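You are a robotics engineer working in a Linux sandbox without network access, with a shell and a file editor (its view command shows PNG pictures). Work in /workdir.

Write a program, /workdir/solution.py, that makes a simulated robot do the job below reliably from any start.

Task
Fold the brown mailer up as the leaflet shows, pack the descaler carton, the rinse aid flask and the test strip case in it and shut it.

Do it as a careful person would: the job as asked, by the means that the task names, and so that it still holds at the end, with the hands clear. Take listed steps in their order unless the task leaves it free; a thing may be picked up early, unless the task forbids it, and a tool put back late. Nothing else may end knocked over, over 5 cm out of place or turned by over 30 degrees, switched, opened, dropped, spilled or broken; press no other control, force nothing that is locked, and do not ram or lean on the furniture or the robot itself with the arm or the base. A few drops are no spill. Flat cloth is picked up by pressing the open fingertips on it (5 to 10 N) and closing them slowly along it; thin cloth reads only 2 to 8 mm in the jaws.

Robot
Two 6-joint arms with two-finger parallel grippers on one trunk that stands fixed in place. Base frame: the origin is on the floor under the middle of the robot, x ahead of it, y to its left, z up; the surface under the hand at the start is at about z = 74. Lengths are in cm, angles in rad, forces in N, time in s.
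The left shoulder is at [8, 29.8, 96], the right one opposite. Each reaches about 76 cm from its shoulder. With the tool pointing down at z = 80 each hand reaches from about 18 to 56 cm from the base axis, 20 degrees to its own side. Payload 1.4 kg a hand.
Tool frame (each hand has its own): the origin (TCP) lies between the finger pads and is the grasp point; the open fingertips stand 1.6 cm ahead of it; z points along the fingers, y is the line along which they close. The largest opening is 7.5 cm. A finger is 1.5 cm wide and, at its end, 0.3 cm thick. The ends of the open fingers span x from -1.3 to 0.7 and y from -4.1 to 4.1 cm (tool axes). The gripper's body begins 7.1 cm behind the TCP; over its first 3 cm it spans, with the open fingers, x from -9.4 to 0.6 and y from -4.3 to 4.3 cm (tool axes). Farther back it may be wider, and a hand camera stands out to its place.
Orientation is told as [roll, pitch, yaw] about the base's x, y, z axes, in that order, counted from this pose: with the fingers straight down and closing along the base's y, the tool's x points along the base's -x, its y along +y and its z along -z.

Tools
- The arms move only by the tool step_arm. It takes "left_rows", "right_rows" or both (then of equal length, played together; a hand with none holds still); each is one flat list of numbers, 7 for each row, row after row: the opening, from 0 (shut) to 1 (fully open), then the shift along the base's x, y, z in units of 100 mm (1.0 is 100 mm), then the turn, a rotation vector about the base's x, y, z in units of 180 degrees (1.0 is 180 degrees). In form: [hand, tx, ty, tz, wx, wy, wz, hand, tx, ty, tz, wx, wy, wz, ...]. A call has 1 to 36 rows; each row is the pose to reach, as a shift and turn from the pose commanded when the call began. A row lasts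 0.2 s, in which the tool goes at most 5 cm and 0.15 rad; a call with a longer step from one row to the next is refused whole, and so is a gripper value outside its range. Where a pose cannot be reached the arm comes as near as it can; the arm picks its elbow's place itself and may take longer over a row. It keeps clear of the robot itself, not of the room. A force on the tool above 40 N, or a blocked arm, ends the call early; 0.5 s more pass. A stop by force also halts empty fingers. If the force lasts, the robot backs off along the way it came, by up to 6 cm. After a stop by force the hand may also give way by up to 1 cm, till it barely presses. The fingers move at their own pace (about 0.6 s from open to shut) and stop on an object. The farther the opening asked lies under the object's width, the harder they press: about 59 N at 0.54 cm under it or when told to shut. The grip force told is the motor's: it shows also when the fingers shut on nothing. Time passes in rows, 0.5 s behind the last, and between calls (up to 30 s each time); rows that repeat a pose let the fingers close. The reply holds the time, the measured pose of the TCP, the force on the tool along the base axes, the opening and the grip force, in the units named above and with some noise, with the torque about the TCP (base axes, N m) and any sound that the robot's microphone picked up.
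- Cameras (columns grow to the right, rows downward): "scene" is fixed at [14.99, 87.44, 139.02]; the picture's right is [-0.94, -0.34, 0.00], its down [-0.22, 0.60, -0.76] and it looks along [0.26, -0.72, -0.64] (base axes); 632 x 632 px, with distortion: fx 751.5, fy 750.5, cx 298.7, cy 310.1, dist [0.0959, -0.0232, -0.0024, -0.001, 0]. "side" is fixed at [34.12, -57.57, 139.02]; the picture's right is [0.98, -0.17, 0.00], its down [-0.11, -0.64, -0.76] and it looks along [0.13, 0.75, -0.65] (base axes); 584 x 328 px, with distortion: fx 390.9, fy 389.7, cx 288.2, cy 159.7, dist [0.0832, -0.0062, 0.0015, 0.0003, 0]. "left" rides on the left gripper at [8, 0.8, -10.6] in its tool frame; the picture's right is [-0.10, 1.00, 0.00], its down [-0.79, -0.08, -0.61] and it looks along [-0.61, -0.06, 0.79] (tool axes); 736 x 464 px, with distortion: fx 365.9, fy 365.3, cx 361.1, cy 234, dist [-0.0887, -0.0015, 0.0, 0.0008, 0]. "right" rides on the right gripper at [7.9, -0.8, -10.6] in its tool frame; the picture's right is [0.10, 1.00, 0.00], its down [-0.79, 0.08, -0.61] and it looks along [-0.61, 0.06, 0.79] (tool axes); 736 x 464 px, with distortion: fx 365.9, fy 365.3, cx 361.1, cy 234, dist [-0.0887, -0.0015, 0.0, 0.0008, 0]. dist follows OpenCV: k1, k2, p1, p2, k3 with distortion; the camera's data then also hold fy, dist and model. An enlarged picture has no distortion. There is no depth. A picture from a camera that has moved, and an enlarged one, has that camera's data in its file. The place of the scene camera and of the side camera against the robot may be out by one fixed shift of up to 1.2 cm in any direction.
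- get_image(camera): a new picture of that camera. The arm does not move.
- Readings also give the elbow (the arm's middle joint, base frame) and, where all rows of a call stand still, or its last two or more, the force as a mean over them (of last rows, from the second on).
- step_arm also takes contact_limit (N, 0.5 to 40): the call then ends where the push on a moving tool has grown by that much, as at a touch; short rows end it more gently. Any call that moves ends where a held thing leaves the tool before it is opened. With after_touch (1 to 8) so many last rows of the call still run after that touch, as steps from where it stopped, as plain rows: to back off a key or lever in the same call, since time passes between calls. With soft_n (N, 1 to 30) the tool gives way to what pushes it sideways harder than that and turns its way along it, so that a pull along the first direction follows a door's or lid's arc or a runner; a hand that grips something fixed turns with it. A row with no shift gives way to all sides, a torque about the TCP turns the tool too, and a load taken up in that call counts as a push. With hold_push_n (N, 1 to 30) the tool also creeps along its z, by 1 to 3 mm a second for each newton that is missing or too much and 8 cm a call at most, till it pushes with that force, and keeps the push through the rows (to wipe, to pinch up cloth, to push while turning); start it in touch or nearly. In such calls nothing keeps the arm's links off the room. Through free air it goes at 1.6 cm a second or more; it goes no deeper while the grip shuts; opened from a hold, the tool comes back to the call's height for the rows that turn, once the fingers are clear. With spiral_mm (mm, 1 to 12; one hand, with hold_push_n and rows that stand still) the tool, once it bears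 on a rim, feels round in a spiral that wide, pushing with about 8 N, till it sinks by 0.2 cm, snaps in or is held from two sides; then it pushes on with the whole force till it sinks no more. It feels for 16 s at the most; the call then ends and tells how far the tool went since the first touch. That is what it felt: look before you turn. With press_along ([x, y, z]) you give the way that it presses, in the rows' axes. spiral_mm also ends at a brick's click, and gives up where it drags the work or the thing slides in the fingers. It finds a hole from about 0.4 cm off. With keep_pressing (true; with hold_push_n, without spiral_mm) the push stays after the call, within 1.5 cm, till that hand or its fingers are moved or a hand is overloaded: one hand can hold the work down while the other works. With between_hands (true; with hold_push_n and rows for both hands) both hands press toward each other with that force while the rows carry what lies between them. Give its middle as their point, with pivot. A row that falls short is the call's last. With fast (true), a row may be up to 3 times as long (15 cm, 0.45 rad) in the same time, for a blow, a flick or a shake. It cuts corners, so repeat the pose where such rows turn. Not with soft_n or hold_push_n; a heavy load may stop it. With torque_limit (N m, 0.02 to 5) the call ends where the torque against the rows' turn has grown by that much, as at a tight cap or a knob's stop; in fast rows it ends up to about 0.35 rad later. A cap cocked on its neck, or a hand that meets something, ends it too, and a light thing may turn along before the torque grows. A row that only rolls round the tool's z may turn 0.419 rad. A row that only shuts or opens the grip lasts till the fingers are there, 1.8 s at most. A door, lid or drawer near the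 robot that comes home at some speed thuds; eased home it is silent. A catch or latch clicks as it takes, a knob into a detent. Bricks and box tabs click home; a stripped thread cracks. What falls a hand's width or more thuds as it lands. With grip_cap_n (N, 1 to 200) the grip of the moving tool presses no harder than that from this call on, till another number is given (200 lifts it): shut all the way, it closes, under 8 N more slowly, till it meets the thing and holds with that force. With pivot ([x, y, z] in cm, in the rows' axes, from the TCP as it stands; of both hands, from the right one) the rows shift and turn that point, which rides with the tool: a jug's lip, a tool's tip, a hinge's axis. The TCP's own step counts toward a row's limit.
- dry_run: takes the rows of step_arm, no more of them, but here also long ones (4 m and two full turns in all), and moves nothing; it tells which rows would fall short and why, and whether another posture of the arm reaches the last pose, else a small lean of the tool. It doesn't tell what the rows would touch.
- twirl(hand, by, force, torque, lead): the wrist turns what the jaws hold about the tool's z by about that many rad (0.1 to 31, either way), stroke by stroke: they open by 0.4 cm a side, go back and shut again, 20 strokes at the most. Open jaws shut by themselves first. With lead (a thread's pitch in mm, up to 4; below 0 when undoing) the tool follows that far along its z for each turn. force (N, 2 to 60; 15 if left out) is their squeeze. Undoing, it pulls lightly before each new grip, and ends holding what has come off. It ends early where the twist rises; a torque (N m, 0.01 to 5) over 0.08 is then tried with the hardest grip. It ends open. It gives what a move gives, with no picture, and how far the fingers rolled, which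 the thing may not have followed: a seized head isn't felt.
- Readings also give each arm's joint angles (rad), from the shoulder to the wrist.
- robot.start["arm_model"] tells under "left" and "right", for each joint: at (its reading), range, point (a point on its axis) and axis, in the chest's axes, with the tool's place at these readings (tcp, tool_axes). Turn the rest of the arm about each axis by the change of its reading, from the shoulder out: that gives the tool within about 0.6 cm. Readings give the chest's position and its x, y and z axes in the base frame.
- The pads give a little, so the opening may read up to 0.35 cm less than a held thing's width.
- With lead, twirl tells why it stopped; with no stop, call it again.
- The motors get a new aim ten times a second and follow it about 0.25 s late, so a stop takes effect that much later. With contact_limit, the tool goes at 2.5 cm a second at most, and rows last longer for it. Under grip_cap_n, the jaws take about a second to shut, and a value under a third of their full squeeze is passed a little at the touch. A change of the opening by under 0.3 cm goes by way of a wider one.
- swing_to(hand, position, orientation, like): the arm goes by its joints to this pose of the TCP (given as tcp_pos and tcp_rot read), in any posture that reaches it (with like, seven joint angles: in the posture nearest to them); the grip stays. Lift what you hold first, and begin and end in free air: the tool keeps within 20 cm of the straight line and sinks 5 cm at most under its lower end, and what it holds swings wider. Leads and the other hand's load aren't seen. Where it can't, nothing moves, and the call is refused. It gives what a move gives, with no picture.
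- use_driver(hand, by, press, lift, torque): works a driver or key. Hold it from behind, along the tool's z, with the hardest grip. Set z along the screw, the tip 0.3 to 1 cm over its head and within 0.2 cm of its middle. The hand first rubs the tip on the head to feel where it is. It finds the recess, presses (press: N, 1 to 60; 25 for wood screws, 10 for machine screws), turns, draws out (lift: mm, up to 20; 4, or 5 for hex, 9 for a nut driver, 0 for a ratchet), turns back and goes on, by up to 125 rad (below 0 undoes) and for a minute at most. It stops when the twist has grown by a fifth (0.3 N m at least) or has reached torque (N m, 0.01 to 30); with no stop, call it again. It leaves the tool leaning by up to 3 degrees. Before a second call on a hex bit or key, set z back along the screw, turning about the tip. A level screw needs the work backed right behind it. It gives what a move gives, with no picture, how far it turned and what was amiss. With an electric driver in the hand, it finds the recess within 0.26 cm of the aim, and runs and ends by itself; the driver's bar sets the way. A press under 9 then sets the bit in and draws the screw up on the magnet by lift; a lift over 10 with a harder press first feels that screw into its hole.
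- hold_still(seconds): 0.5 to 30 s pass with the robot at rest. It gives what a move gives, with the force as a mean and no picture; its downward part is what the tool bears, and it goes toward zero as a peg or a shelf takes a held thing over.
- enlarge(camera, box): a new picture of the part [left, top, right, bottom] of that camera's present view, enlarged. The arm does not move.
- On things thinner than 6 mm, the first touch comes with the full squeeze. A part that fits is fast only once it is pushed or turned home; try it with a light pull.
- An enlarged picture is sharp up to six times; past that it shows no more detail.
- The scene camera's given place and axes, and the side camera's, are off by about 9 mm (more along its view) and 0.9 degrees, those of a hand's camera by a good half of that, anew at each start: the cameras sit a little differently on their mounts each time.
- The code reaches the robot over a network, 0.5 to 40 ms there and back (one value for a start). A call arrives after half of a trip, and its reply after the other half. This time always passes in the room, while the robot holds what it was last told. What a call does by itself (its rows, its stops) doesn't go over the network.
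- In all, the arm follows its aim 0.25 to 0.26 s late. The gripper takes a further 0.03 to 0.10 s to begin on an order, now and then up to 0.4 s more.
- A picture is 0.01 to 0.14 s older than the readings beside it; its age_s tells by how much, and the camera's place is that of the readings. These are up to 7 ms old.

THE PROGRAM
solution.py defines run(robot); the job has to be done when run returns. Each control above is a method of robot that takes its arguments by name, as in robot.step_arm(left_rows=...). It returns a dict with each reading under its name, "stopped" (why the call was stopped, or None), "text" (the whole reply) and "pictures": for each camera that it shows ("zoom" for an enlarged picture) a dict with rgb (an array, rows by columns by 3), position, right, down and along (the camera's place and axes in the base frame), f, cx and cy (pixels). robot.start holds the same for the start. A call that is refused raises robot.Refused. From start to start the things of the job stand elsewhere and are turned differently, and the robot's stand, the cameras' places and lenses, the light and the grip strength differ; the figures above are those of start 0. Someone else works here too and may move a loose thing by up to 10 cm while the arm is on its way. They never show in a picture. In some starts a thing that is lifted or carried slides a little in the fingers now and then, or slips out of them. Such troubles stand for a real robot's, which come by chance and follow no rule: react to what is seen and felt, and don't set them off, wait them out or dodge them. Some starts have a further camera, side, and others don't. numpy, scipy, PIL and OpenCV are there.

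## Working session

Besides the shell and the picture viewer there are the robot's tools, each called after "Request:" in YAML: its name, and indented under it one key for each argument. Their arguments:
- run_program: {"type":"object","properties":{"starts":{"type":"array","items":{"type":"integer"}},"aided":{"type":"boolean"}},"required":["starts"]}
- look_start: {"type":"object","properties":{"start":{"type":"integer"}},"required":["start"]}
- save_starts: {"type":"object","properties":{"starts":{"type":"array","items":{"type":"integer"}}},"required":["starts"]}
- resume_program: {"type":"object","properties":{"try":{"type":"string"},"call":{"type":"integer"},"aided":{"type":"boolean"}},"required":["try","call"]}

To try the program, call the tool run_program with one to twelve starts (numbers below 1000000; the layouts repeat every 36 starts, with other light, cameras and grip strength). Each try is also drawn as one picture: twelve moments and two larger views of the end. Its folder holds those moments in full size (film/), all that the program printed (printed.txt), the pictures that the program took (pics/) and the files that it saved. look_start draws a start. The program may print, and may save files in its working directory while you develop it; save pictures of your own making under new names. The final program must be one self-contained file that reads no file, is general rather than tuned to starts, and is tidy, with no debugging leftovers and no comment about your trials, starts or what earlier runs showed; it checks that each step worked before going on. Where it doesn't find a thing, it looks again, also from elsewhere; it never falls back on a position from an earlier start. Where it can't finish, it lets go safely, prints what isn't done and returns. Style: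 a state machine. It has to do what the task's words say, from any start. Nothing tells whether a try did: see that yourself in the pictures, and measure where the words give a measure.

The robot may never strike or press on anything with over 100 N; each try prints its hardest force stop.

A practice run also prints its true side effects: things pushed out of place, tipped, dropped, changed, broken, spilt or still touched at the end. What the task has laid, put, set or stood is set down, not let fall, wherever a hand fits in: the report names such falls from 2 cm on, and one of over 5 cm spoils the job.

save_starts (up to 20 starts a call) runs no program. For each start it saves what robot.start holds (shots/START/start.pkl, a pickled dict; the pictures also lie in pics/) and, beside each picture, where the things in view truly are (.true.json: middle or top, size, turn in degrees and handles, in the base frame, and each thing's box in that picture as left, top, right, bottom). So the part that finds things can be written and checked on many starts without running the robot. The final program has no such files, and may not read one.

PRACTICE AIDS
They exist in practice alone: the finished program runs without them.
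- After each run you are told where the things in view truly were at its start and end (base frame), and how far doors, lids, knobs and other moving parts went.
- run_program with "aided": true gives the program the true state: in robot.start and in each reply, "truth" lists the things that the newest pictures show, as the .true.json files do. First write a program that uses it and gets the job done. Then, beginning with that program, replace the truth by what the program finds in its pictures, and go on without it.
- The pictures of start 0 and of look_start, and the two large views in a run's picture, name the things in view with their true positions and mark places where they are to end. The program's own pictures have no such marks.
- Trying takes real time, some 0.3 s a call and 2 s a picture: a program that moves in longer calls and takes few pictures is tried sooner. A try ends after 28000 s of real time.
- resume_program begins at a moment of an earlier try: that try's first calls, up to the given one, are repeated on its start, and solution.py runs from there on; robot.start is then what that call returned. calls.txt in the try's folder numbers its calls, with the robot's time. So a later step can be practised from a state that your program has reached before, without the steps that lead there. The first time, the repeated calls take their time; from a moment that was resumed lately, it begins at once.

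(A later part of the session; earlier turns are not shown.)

```bash
cd /workdir; cat src/e_arm.py; cat src/g_plan.py; cat dev/hooks.py dev/build.py
```

```text
# ---------------------------------------------------------------------- arms

FRICTION = vec(0.25, 1.3, 0.9, 0.9, 0.6, 0.6) * DEG
NEAR_ENOUGH = vec(0.06, 0.08, 0.08, 0.15, 0.15, 0.4) * DEG
LARGEST_BIAS = vec(2, 2, 2, 5, 5, 3) * DEG
FULL_GRIP = 200


def rows_between(start, end, step, swing):
    """The number of rows in which no row moves more than `step`, turns more than `swing` or adds over 4 N."""
    needs = (norm(end.place - start.place) / step, norm(turn_of(end.axes @ start.axes.T)) / swing,
             norm(end.force - start.force) / 4)
    return max(1, int(np.ceil(max(needs) - 1e-6)))


def subdivided(starts, paths, step, swing):
    """The hands' paths, cut into rows that are played together."""
    rows, last = {hand: [] for hand in paths}, dict(starts)
    for poses in zip(*paths.values()):
        count = max(rows_between(last[hand], pose, step, swing) for hand, pose in zip(paths, poses))
        for hand, pose in zip(paths, poses):
            rows[hand] += [last[hand].toward(pose, (i + 1) / count) for i in range(count)]
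            last[hand] = pose
    return rows


class Arm:
    """Turns the poses that a hand is to take into orders that allow for its soft, rubbing joints."""

    def __init__(self, hand):
        self.hand = hand
        self.goal = self.told = None
        self.cap = self.told_cap = FULL_GRIP
        self.lag = np.array([-FRICTION, FRICTION])
        self.heading, self.bias = np.zeros(6), np.zeros(6)

    def order(self, offsets):
        q = joints_for(self.hand, self.goal)
        q = q + joint_torques(self.hand, q, self.goal) / STIFFNESS + self.bias - offsets
        q += self.lag.mean(0) + (self.lag[1] - self.lag[0]) / 2 * self.heading
        return pose_at(self.hand, np.clip(q, LOWER + 0.003, UPPER - 0.003), self.goal.width)

    def advance(self, pose, offsets):
        moved = joints_for(self.hand, pose) - joints_for(self.hand, self.goal)
        self.heading = np.clip(self.heading + np.clip(moved / (0.15 * DEG), -1, 1), -1, 1)
        self.goal = pose
        return self.order(offsets)

    def learn(self, before, after):
        """Notes how far each joint trails its order; `before` and `after` are readings around a free move."""
        trail = joints_for(self.hand, self.told) - after
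        for j in np.flatnonzero((np.abs(self.heading) > 0.99) & (np.abs(trail) < 2.5 * DEG)):
            side, sign = int(self.heading[j] > 0), self.heading[j]
            if (after[j] - before[j]) * sign > 0.1 * DEG or (trail[j] - self.lag[side, j]) * sign > 0:
                self.lag[side, j] += 0.6 * (trail[j] - self.lag[side, j])


class Arms:
    """Both arms and the cameras, in true coordinates."""

    def __init__(self, robot):
        self.robot = robot
        self.reading = robot.start
        self.calibration = Calibration()
        self.arm = {hand: Arm(hand) for hand in HANDS}
        self.clicks, self.laden = 0, None

    def read_joints(self, hand):
        return np.delete(self.reading[hand + '_joint angles'], 2)

    def joints(self, hand):
        return self.read_joints(hand) + self.calibration.offsets[hand]

    def width(self, hand):
        return self.reading[hand + '_gripper_width']

    def pose(self, hand):
        return pose_at(hand, self.joints(hand), self.width(hand))

    def goal(self, hand):
        return self.arm[hand].goal

    def error(self, hand):
        return self.goal(hand).place - self.pose(hand).place

    def bearing(self, hand):
        return self.reading[hand + '_force'][2] > 8

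    def call(self, control, **arguments):
        try:
            self.reading = getattr(self.robot, control)(**arguments)
        except self.robot.Refused as refusal:
            raise Setback(f'a call was refused: {refusal}') from refusal
        self.clicks += self.reading['text'].count('click')

    def wait(self, seconds):
        self.call('hold_still', seconds=seconds)

    def restart(self, hand, width):
        """Orders the arm to the pose that it reads, so that its order is known again, and makes that its goal."""
        arm, place, turned = self.arm[hand], self.reading[hand + '_tcp_pos'], self.reading[hand + '_tcp_rot']
        arm.told = Pose(place, Rotation.from_euler('xyz', turned).as_matrix() @ DOWN, min(width, FULL_WIDTH))
        self.relax(hand)
        self.call('swing_to', hand=hand, position=list(place), orientation=list(turned),
                  like=list(self.reading[hand + '_joint angles']))

    def relax(self, hand):
        """Makes the pose that the hand is in its goal, without load."""
        arm = self.arm[hand]
        arm.goal = pose_at(hand, np.clip(self.joints(hand), LOWER + 0.01, UPPER - 0.01), arm.told.width)
        arm.heading, arm.bias = np.zeros(6), np.zeros(6)

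    def play(self, paths, step=2.5, swing=6.0, hold=0, free=False):
        """Moves the hands along their paths; `hold` repeats the last row and `free` says that nothing is touched."""
        rows = subdivided({hand: self.goal(hand) for hand in paths}, paths, step, swing)
        if any(joint_room(joints_for(hand, pose)) < -0.03 for hand in rows for pose in rows[hand]):
            raise Setback('a pose is out of reach')
        before = {hand: self.read_joints(hand) for hand in rows}
        for hand, poses in rows.items():
            rows[hand] = [self.arm[hand].advance(pose, self.calibration.offsets[hand]) for pose in poses]
            rows[hand] += rows[hand][-1:] * hold
        self.send(rows)
        for hand in rows if free else ():
            self.arm[hand].learn(before[hand], self.read_joints(hand))

    def send(self, rows):
        """Sends orders, and takes them up again where a call ends only because something left the fingers."""
        while any(rows.values()):
            rows = subdivided({hand: self.arm[hand].told for hand in rows}, rows, 4.8, 8.3)
            arguments = {'grip_cap_n': arm.cap for arm in map(self.arm.get, rows) if arm.cap != arm.told_cap}
            for hand, poses in rows.items():
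                told = self.arm[hand].told
                arguments[hand + '_rows'] = [float(value) for pose in poses[:36] for value in (
                    min(1.0, max(0.0, pose.width / FULL_WIDTH)), *((pose.place - told.place) / 10),
                    *(turn_of(pose.axes @ told.axes.T) / 180))]
            self.call('step_arm', **arguments)
            for hand, poses in rows.items():
                self.arm[hand].told, self.arm[hand].told_cap = poses[:36][-1], self.arm[hand].cap
            done = self.after_stop(rows) if self.reading['stopped'] or 'out of reach' in self.reading['text'] else 36
            rows = {hand: poses[done:] for hand, poses in rows.items()}

    def after_stop(self, rows):
        """A stop voids both arms' orders.  Returns the number of rows that need not be sent again."""
        stopped, slip = self.reading['stopped'], re.search(r'stopped in row (\d+).*left the tool', self.reading['text'])
        if not slip or self.laden:
            for hand in HANDS if stopped else rows:
                self.restart(hand, self.arm[hand].told.width if hand not in rows else self.width(hand))
            raise Setback('an arm was stopped' if stopped else 'an arm fell short')
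        done = int(slip.group(1)) - 1
        for hand, arm in self.arm.items():
            kept = arm.told, arm.goal, arm.heading, arm.bias
            self.restart(hand, rows[hand][done].width if hand in rows else arm.told.width)
            order, arm.goal, arm.heading, arm.bias = kept
            if hand not in rows and norm(arm.goal.force) > 0:
                self.send({hand: [order]})
        return done

    def settle(self, hand, tolerance=0.15):
        """Brings a free hand to its goal against the joints' friction, or just above what it touches there."""
        arm = self.arm[hand]
        for _ in range(4):
            if self.bearing(hand):
                self.play({hand: [arm.goal.raised(0.3)]}, hold=1)
                continue
            if norm(self.error(hand)) < tolerance:
                break
            before = self.read_joints(hand)
            off = joints_for(hand, arm.goal) - self.joints(hand)
            arm.heading = np.where(np.abs(off) > NEAR_ENOUGH, np.sign(off), arm.heading / 2)
            self.send({hand: [arm.order(self.calibration.offsets[hand])] * 2})
            arm.learn(before, self.read_joints(hand))

    def trim(self, hand, gain):
        """Allows in later orders for a part of what a loaded hand is off its goal."""
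        arm = self.arm[hand]
        off = joints_for(hand, arm.goal) - self.joints(hand)
        arm.bias = np.clip(arm.bias + gain * off, -LARGEST_BIAS, LARGEST_BIAS)

    def view(self, camera):
        """A camera's picture with its true pose and the robot masked."""
        view = View(self.robot.get_image(camera=camera)['pictures'][camera])
        if camera in HANDS:
            view.hand, view.joints = camera, self.read_joints(camera)
            view.place, view.axes = self.calibration.camera(camera, view.joints)
        view.mask_robot(camera, {hand: self.pose(hand) for hand in HANDS}, {hand: self.joints(hand) for hand in HANDS}, 4)
        return view



# ------------------------------------------------------------------ planning

Choice = namedtuple('Choice', 'score hand move swept')
HAND_GAP = 3.5
LIFTED = 5.5
HANDLES = ('front', 'right wing', 'left wing')
BUILDING_PLACE = Frame(39.5, 0, -90)
SHUTTING_PLACE = Frame(37.5, 5, -10)


def ranked(options, frame, mailer, skip=()):
    """Of options (hand, move, cost) in a frame, those that the arms can do, best first."""
    choices = []
    for hand, move, cost in options:
        score, swept = ease(hand, frame.poses(key_poses(move)))
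        if score > 0:
            choices.append(Choice(score - cost - max(0, 0.5 - mailer.room(swept, skip)) / 2, hand, move, swept))
    return sorted(choices, key=lambda choice: -choice.score)


def best(choices, what):
    if not choices:
        raise Setback(f'no hand can {what}')
    return choices[0]


def paired(workers, holders, frame, across=0 * X):
    """The best pair of a working and a holding hand that keep clear of each other, in a list.

    A holder does best where it is not set off from the worker in the direction `across`.
    """
    top, found = -np.inf, []
    for hand in HANDS:
        others = [holder for holder in holders if holder.hand != hand]
        bodies = np.array([balls(other.hand, frame.pose(other.move['press'][0])) for other in others]).reshape(-1, 4)
        merits = vec(*(other.score for other in others))
        places = vec(*(other.move['press'][0].place @ across for other in others))
        for worker in (worker for worker in workers if worker.hand == hand and others):
            scores = np.minimum(worker.score, merits) + 0.2 * (worker.score + merits)
            if scores.max() <= top:
                break
            apart = (cdist(bodies[:, :3], worker.swept[:, :3]) - worker.swept[:, 3]).min(1) - bodies[:, 3]
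            room = apart.reshape(len(others), -1).min(1)
            scores -= np.abs(places - worker.move['down'][0].place @ across) / 25 + np.maximum(0, 6 - room) / 5
            scores[room < HAND_GAP] = -np.inf
            if scores.max() > top:
                top, found = scores.max(), [(worker, others[scores.argmax()])]
    return found


def plan_sightings(hand, target, count=6):
    """Poses from which a hand's camera sees the table round a target, as unlike one another as may be."""
    ahead = (target - arm_base(hand)) * (1, 1, 0)
    distance, ahead = norm(ahead), ahead / norm(ahead)
    target = target - np.clip(distance - 40, 0, 14) * ahead
    poses = [gazing(target - back * turn(Z, swing) @ ahead + up * Z, target)
             for swing, back, up in product((-85, -45, 0, 45, 85), (7, 14, 21, 28), (20, 26))]
    poses = [pose for pose in poses if ease(hand, [pose])[0] > 0.5]
    joints, chosen = np.array([joints_for(hand, pose) for pose in poses]), [0]
    while len(chosen) < min(count, len(poses)):
        chosen.append(cdist(joints, joints[chosen]).min(1).argmax())
    return [poses[i] for i in sorted(chosen, key=lambda i: joints[i, 5])]


def flap_approaches(flap):
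    """The hands, the places along a flap and the sides for the gripper's tail from which it may be worked."""
    across = cross(Z, FLAPS[flap][1])
    return product(HANDS, (-7, -3.5, 3.5, 7) if flap == 'front' else (0,), (across, -across))


def plan_prying(mailer, flap):
    options = ((hand, prying(flap, along, tail, lean, top), abs(lean) / 60 + (35 - top) / 20)
               for hand, along, tail in flap_approaches(flap) for lean, top in product((-14, 0, 12, 22, 30), (26, 30, 35)))
    return best(ranked(options, mailer.frame, mailer, [flap]), 'lift the ' + flap)


def plan_holding(mailer, flap, hands, spots, push):
    """Ways to pin the mailer at some spots, clear of a flap that is being folded over."""
    options = ((hand, holding(spot, turn(Z, angle) @ X, lean, FULL_WIDTH, push), abs(lean) / 200)
               for hand, spot, angle, lean in product(hands, spots, range(0, 360, 45), (-20, 0, 15, 24, 32)))
    passing = [mailer.folded({flap: angle}) for angle in (110, 130, 150)]
    return [holder for holder in ranked(options, mailer.frame, mailer) if min(each.room(holder.swept) for each in passing) > 0]


def plan_wedging(mailer, flap):
    """A hand that folds the front wall or a wing, and one that holds the panel next to it."""
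    outward = FLAPS[flap][1]
    if flap == 'front':
        top, push, spots = 149, 25, product((-7, -3.5, 0, 3.5, 7), (2, 3.3))
    else:
        top, push, spots = 168, 18, product(vec(-3, -5.5, -7.8) * outward[0], (14.5, 17.5, 20))
    options = ((hand, wedging(flap, along, tail, lean, tilt, mailer[flap], top),
                abs(lean) / 100 + max(0, 20 - tilt + 12 * (tilt > 22)) / 50)
               for hand, along, tail in flap_approaches(flap) for lean, tilt in product((-15, 0, 15, 28), (0, 10, 20, 25, 32)))
    workers = ranked(options, mailer.frame, mailer, [name for name in NAMES if flap in name])
    holders = plan_holding(mailer, flap, sorted({OTHER[worker.hand] for worker in workers}), spots, push)
    return best(paired(workers, holders, mailer.frame, cross(Z, outward)), 'fold the ' + flap)


def first_flap(mailer):
    """The flap that is best folded where the blank lies, to serve as its handle."""
    def merit(flap):
        try:
            choices = plan_prying(mailer, flap), *plan_wedging(mailer.folded({flap: 10}), flap)
        except Setback:
            return -9
        return min(choice.score for choice in choices) + 0.4 * (flap == 'front')

    if mailer['front'] > LIFTED or merit('front') > 0.65:
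        return 'front'
    return next((flap for flap in HANDLES if mailer[flap] > LIFTED), None) or max(HANDLES, key=merit)


def plan_cranking(mailer):
    workers = ranked((('right', cranking(lean), abs(lean - 20) / 80) for lean in (8, 16, 24, 32)),
                     mailer.frame, mailer, ['right wing', 'lid'])
< truncated lines 306-395 >
...   return np.minimum(room_map(placed.outline()) - 1.5, room_map(placed.outline(worked)) - 4.2)


def in_the_way(name, frame, room):
    return lookup(room, cells(item_rim(name, frame))[None]).min() < 0


def plan_packing(name, frame, mailer, floor):
    """Grips on an item from which it can be laid in the box, each with its path from beside the box into it."""
    plans = []
    options = [(hand, item_grip(name, end, lean), abs(lean - 12) / 60) for hand, end, lean in product(HANDS, (1, -1), (10, 18, 27))]
    for choice in ranked(options, frame, mailer):
        grip, k = choice.move['shut'][0], SIGN[choice.hand]
        laid = grip.turned(turn(Z, 0 if grip.axes[0, 0] * k > 0 else 180), shift=vec(0, 0.5, floor))
        laying = {'beside': [laid.shifted(vec(k * 18, 0, 3.2 - floor))],
                  'over': [laid.shifted(vec(k * x, 0, 9 - floor)) for x in (17, 0)], 'down': [laid.raised(0.3)]}
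        plans += [(choice._replace(score=min(choice.score, end.score)), end)
                  for end in ranked([(choice.hand, laying, 0)], mailer.frame, mailer, NAMES)]
    return sorted(plans, key=lambda plan: -plan[0].score)


def free_spots(name, frame, room):
    """Frames at which the item lies where the map has room, nearest first."""
    centres = GRID[::3, ::3].reshape(-1, 3)
    spots = []
    for yaw in range(0, 180, 30):
        rims = centres[:, None] + item_rim(name, Frame(0, 0, yaw)) - TABLE * Z
        for centre, spare in zip(centres, lookup(room, cells(rims)).min(1)):
            if spare > 0:
                spots.append((norm(centre - frame.origin) - 3 * min(spare, 2), Frame(*centre[:2], yaw)))
    return [spot for _, spot in sorted(spots, key=lambda spot: spot[0])]


def plan_picking(name, frame, mailer):
    options = [(hand, item_grip(name, end, lean, skew, along), abs(lean) / 100 + abs(skew) / 40 + along / 4)
               for hand, end, lean, skew, along in product(HANDS, (1, -1), (-20, 0, 15, 30, 44), (0, 14, -14), (0, 1))]
    return ranked(options, frame, mailer)


def plan_shifting(name, frame, grips, table, room, others):
    """One of these grips, and a spot out of the way where the item can be set down; or None.

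    Spots from which it can be packed directly come first, and wide margins before narrow ones.
    """
    grips = sorted((grip for hand in HANDS for grip in [grip for grip in grips if grip.hand == hand][:4]), key=lambda grip: -grip.score)
    for slack, packable in ((0, True), (1.2, True), (0.6, False), (2.2, False)):
        free = np.minimum(np.minimum(room, room_map(others) - 4) + slack, table.room - 0.5)
        for spot, grip, flip in product(free_spots(name, frame, free)[:400], grips, (0, 180)):
            goal = Frame(*spot.origin[:2], spot.yaw + flip)
            if ease(grip.hand, goal.poses(key_poses(grip.move)))[0] > 0.3:
                if not packable or any(plan[0].score > 0.3 for plan in plan_packing(name, spot, Mailer(BUILDING_PLACE), CARD)):
                    return grip, goal
    return None


def plan_dragging(name, frame, mailer):
    """A pull that brings an item nearer to an arm."""
    options = []
    for hand, aside, slope in product(HANDS, (0, 20, -20, 40, -40), (48, 55, 65)):
        inward = (arm_base(hand) - frame.origin) * (1, 1, 0)
        toward = frame.axes.T @ turn(Z, aside) @ inward / norm(inward)
        distance = np.clip(norm(inward) - 44, 5, 16)
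        passed = frame.points(np.outer(np.linspace(0, distance, 4), toward))
        blocked = max(0, 5 - mailer.distances(passed).min())
        options.append((hand, dragging(name, toward, slope, distance), abs(aside) / 80 + blocked / 3 + norm(inward) / 30))
    return best(ranked(options, frame, mailer), 'reach the ' + name)


# ================================================================ dev harness
import base64, io, pickle, sys, zlib, traceback, time
np.set_printoptions(precision=2, suppress=True, linewidth=200)
OLD = {n: 'brown mailer ' + {'front': 'front wall', 'back': 'back wall', 'tuck': 'tuck flap'}.get(n, n).replace(' wing', ' lid wing').replace(
    'outer', 'outer wall').replace(' top', ' wall top').replace('inner', 'inner wall') for n in NAMES[1:]}
SHORT = {n: ''.join(w[0] for w in n.split()) if ' ' in n else {'front': 'F', 'back': 'B', 'lid': 'L', 'tuck': 'K'}[n] for n in NAMES[1:]}
OPT = dict(override=False, extra=True, stop=None, until=None)


class Tap:
    def __init__(s, robot):
        s._r, s.n, s.start, s.Refused, s.truth, s.fresh, s.t = robot, 0, robot.start, robot.Refused, {}, set(), 0
        s.pics = 0
        s.take(robot.start)

    def take(s, r):
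        s.t = r.get('t', s.t)
        s.fresh = set()
        for thing in r.get('truth') or ():
            s.truth[thing['name']] = dict(thing, at=s.n); s.fresh.add(thing['name'])
        return r

    def __getattr__(s, k):
        f = getattr(s._r, k)
        def call(**kw):
            s.n += 1
            s.pics += k in ('get_image', 'enlarge')
            return s.take(f(**kw))
        return call


class Freezer(pickle.Pickler):
    def persistent_id(self, o):
        return o.__name__ if isinstance(o, type) and globals().get(o.__name__) is o and o.__name__ in ('Pose', 'Frame', 'Mailer', 'Arm', 'Calibration', 'Table') else None


class Thawer(pickle.Unpickler):
    def persistent_load(self, name):
        return globals()[name]


def freeze(o):
    b = io.BytesIO(); Freezer(b).dump(o); return zlib.compress(b.getvalue())


def thaw(b):
    return Thawer(io.BytesIO(zlib.decompress(b))).load()


def shape_text(angles, only=None):
    return ' '.join('%s%.0f' % (SHORT[n], a) for n, a in angles.items() if abs(a) > 2.4 and (only is None or n in only))


def mailer_text(m):
    return '(%.1f %.1f %.0f) ' % (*m.frame.origin[:2], m.frame.yaw) + shape_text({n: m[n] for n in NAMES[1:]})


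class Halt(Exception):
    pass


class Dev(Job):
    def __init__(self, robot):
        super().__init__(Tap(robot))
        self.shift_xy, self.shown = np.zeros(3), {}
        self.file = open(OPT.get('log', 'log.txt'), 'w')

    def log(self, *a, loud=False):
        print('%4d t%4.0f' % (self.robot.n, self.robot.t), *a, file=self.file, flush=True)
        if loud:
            print('%d t%.0f' % (self.robot.n, self.robot.t), *a)

    def true_mailer(self):
        T = self.robot.truth
        if 'brown mailer' not in T:
            return None
        m = T['brown mailer']
        return Mailer(Frame(*(vec(*m['centre'][:2]) + self.shift_xy[:2]), m['yaw']), [0] + [T.get(OLD[n], {}).get('now', 0) for n in NAMES[1:]])

    def changes(self):
        T, out = self.robot.truth, []
        for n in NAMES[1:]:
            if OLD[n] in self.robot.fresh and abs(T[OLD[n]]['now'] - self.shown.get(n, 0)) > 1.5:
                self.shown[n] = T[OLD[n]]['now']; out.append('%s%.0f' % (SHORT[n], self.shown[n]))
        for n in ('brown mailer', *ITEMS):
            if n in self.robot.fresh:
                now = vec(*T[n]['centre'], T[n]['yaw'] / 7, T[n].get('tilt', 0) / 7)
                if norm(now - self.shown.get(n, 0)) > 0.25:
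                    self.shown[n] = now; out.append('%s%s y%.0f t%.0f' % (n.split()[-1], T[n]['centre'], T[n]['yaw'], T[n].get('tilt', 0)))
        return ' '.join(out)

    def caller(self):
        names = [(f.name, f.lineno) for f in traceback.extract_stack()[:-2]]
        names = [x for x in names[[x[0] for x in names].index('step') + 2:] if x[0] not in ('play', 'do', 'look')] if any(x[0] == 'step' for x in names) else names[-2:]
        return '>'.join(x[0] for x in names[-2:]) + (':%d' % (names[0][1] % 1000) if names else '')

    def hand_text(self, h):
        a = self.mailer.frame.axes.T if self.mailer else np.eye(3)
        return '%s e%s F%s w%.2f' % (h[0], np.round(a @ self.error(h), 1), np.round(a @ self.reading[h + '_force']), self.width(h))

    def call(self, control, **arguments):
        super().call(control, **arguments)
        for l in self.reading['text'].split('\n'):
            if any(w in l for w in ('stopped', 'heard', 'out of reach', 'sound')):
                self.log('   **', l.replace('; the commanded pose is now the measured one', ''))

    def play(self, paths, **manner):
        if OPT.get('calls') and self.robot.n > OPT['calls']:
            raise Halt('calls')
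        try:
            super().play(paths, **manner)
        finally:
            self.log('  ', self.caller(), *[self.hand_text(h) for h in paths], '|', self.changes())

    def do(self, hand, path, **manner):
        if OPT.get('fine') and len(path) > 2 and any(f.name in OPT['fine'] for f in traceback.extract_stack()):
            hold = manner.pop('hold', 0)
            for i, pose in enumerate(path):
                super().do(hand, [pose], **manner, hold=hold * (i == len(path) - 1))
        else:
            super().do(hand, path, **manner)

    def settle(self, hand, *a):
        super().settle(hand, *a); self.log('   settle', self.hand_text(hand), '|', self.changes())

    def wait(self, seconds):
        super().wait(seconds); self.log('   wait', seconds, '|', self.changes())

    def view(self, camera):
        view = super().view(camera); view.call, view.camera = self.robot.pics - 1, camera
        return view

    def record(self, kind, **data):
        data.update(kind=kind, calibration=self.calibration, truth=self.robot.truth, shift=self.shift_xy, n=self.robot.n, where=self.caller(),
                    reading={k: v for k, v in self.reading.items() if k not in ('pictures', 'truth')})
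        open('%s_%04d.pkl' % (kind, self.robot.n), 'wb').write(freeze(data))

    def look(self, cameras, reach=1.0, doubted=()):
        guess, shapes, first = self.mailer, self.shapes, self.robot.pics
        extra = [c for c in ('scene', *HANDS) if c not in cameras] if OPT['extra'] and self.robot.truth else []
        for c in extra:
            self.robot.get_image(camera=c)
        t0 = time.process_time()
        failed = not super().look(cameras, reach, doubted)
        self.record('look', cameras=list(cameras), calls=dict(zip([*extra, *cameras], range(first, first + 9))), guess=guess, shapes=shapes, reach=reach, result=self.mailer, first=first)
        true = self.true_mailer()
        self.log('  look', self.caller(), 'FAILED' if failed else '', mailer_text(self.mailer), 'cpu %.1f' % (time.process_time() - t0))
        if true is not None:
            off = {n: self.mailer[n] - true[n] for n in NAMES[1:]}
            d = true.frame.local(self.mailer.frame.origin)
            bad = failed or not true.frame.near(self.mailer.frame, 1.2, 4) or max(abs(v) for n, v in off.items() if not n.endswith(('top', 'inner'))) > 9 or any(
                abs(off[h + ' top'] + off[h + ' inner']) > (5 if true[h + ' inner'] < 20 else 15) for h in HANDS)
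            self.log('       off (%.2f %.2f %.1f)' % (d[0], d[1], wrap(self.mailer.frame.yaw - true.frame.yaw)), shape_text(off), 'BAD' * bad, 'OVERRIDE' * (bad and OPT['override']), '|', self.changes())
            if bad and OPT['override']:
                near = true.frame.near(self.mailer.frame, 1.2, 4) and not failed
                self.mailer, self.shapes, failed = true.moved(self.mailer.frame) if near else true, [], False
        return not failed

    def note_items(self, views, names=ITEMS):
        before = dict(self.items)
        super().note_items(views, names)
        for k, f in self.items.items():
            if f is not before.get(k):
                self.log('  item', k, '%.1f %.1f %.0f' % (*f.origin[:2], f.yaw), 'true', self.robot.truth.get(k, {}).get('centre'))

    def survey(self):
        super().survey()
        true = self.true_mailer()
        c = self.calibration
        self.log('  offsets', *[c.offsets[h] / DEG for h in HANDS], 'mounts', *[c.mounts[h] for h in HANDS])
        self.log('  mailer', mailer_text(self.mailer), 'items', {k[:4]: '%.1f %.1f %.0f' % (*f.origin[:2], f.yaw) for k, f in self.items.items()}, 'flat', self.table.flat_place.origin)
        if true is not None:
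            self.shift_xy = self.shift_xy + self.mailer.frame.origin - true.frame.origin
            self.log('  shift', self.shift_xy, 'yaw %.1f' % wrap(self.mailer.frame.yaw - true.frame.yaw), 'true items', {k[:4]: (self.robot.truth[k]['centre'], self.robot.truth[k]['yaw']) for k in ITEMS if k in self.robot.truth})

    def checkpoint(self, name, state):
        data = {k: v for k, v in self.__dict__.items() if k not in ('robot', 'file', 'reading', 'views')}
        open('cp_%04d_%s.pkl' % (self.robot.n, name.replace(' ', '_')), 'wb').write(freeze(dict(data=data, state=state, n=self.robot.n, t=self.robot.t, truth=self.robot.truth)))

    def step(self, state):
        if state[0] not in ('inspect', 'recover'):
            if state[0] == OPT['stop'] or OPT['until'] and self.robot.t > OPT['until']:
                self.checkpoint(' '.join(state), state)
                raise Halt(state)
            self.story.append('%s@%.0f' % (state[0][:5] + ''.join('.' + ''.join(w[0] for w in s.split()) for s in state[1:]), self.robot.t))
        self.checkpoint(' '.join(state), state)
        self.log('STATE', *state)
        after = super().step(state)
        if after == ('recover',):
            self.log('SETBACK'); self.story.append('!')
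        return after


def run(robot):
    job, state = Dev(robot), ('survey',)
    job.story = []
    if STATE:
        saved = thaw(base64.b64decode(STATE))
        job.__dict__.update({k: v for k, v in saved['data'].items() if k != 'needed_room'})
        job.flat_room = saved['data'].get('needed_room', job.flat_room)
        job.robot.n, state, job.story = saved['n'], OPT.get('state', saved['state']), []
        job.robot.truth = {**saved['truth'], **job.robot.truth}
        job.visits[state] -= 1
        if 'left_joint angles' not in job.reading:
            job.wait(0.5)
    try:
        job.work(state)
    except Halt as e:
        print('halted', e)
    except Exception:
        traceback.print_exc(file=sys.stdout); traceback.print_exc(file=job.file)
    print(*job.story, 'end t%.0f' % job.robot.t)
    job.log('END', *job.story)
"""build.py [final] | [opt=value ...] [run checkpoint] [+extra]"""
import sys,glob,base64,os
args=sys.argv[1:]
parts=[open(f).read().strip('\n') for f in sorted(glob.glob('/workdir/src/*.py'))]
code='\n\n\n'.join(parts)+'\n'
if args[:1]!=['final']:
    opts=[a for a in args if '=' in a]; extra=[a[1:] for a in args if a[0]=='+']; rest=[a for a in args if '=' not in a and a[0]!='+']
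    code+=open('/workdir/dev/hooks.py').read()+''.join(open('/workdir/dev/%s.py'%e).read() for e in extra)+'OPT.update(%s)\n'%', '.join(opts); st=''
    if rest:
        fs=sorted(glob.glob('/workdir/runs/%s*/cp_*%s*.pkl'%(rest[0],rest[1]))); assert len(fs)==1,fs
        st=base64.b64encode(open(fs[0],'rb').read()).decode(); print('try',fs[0].split('/')[-2],'call',int(fs[0].split('/')[-1].split('_')[1]))
    code+='STATE = %r\n'%st
open('/workdir/solution.py','w').write(code); compile(code,'solution.py','exec'); print(len(code.split('\n')),'lines')
```

```bash
cd /workdir; python3 dev/build.py until=1500
```

```text
2655 lines
```

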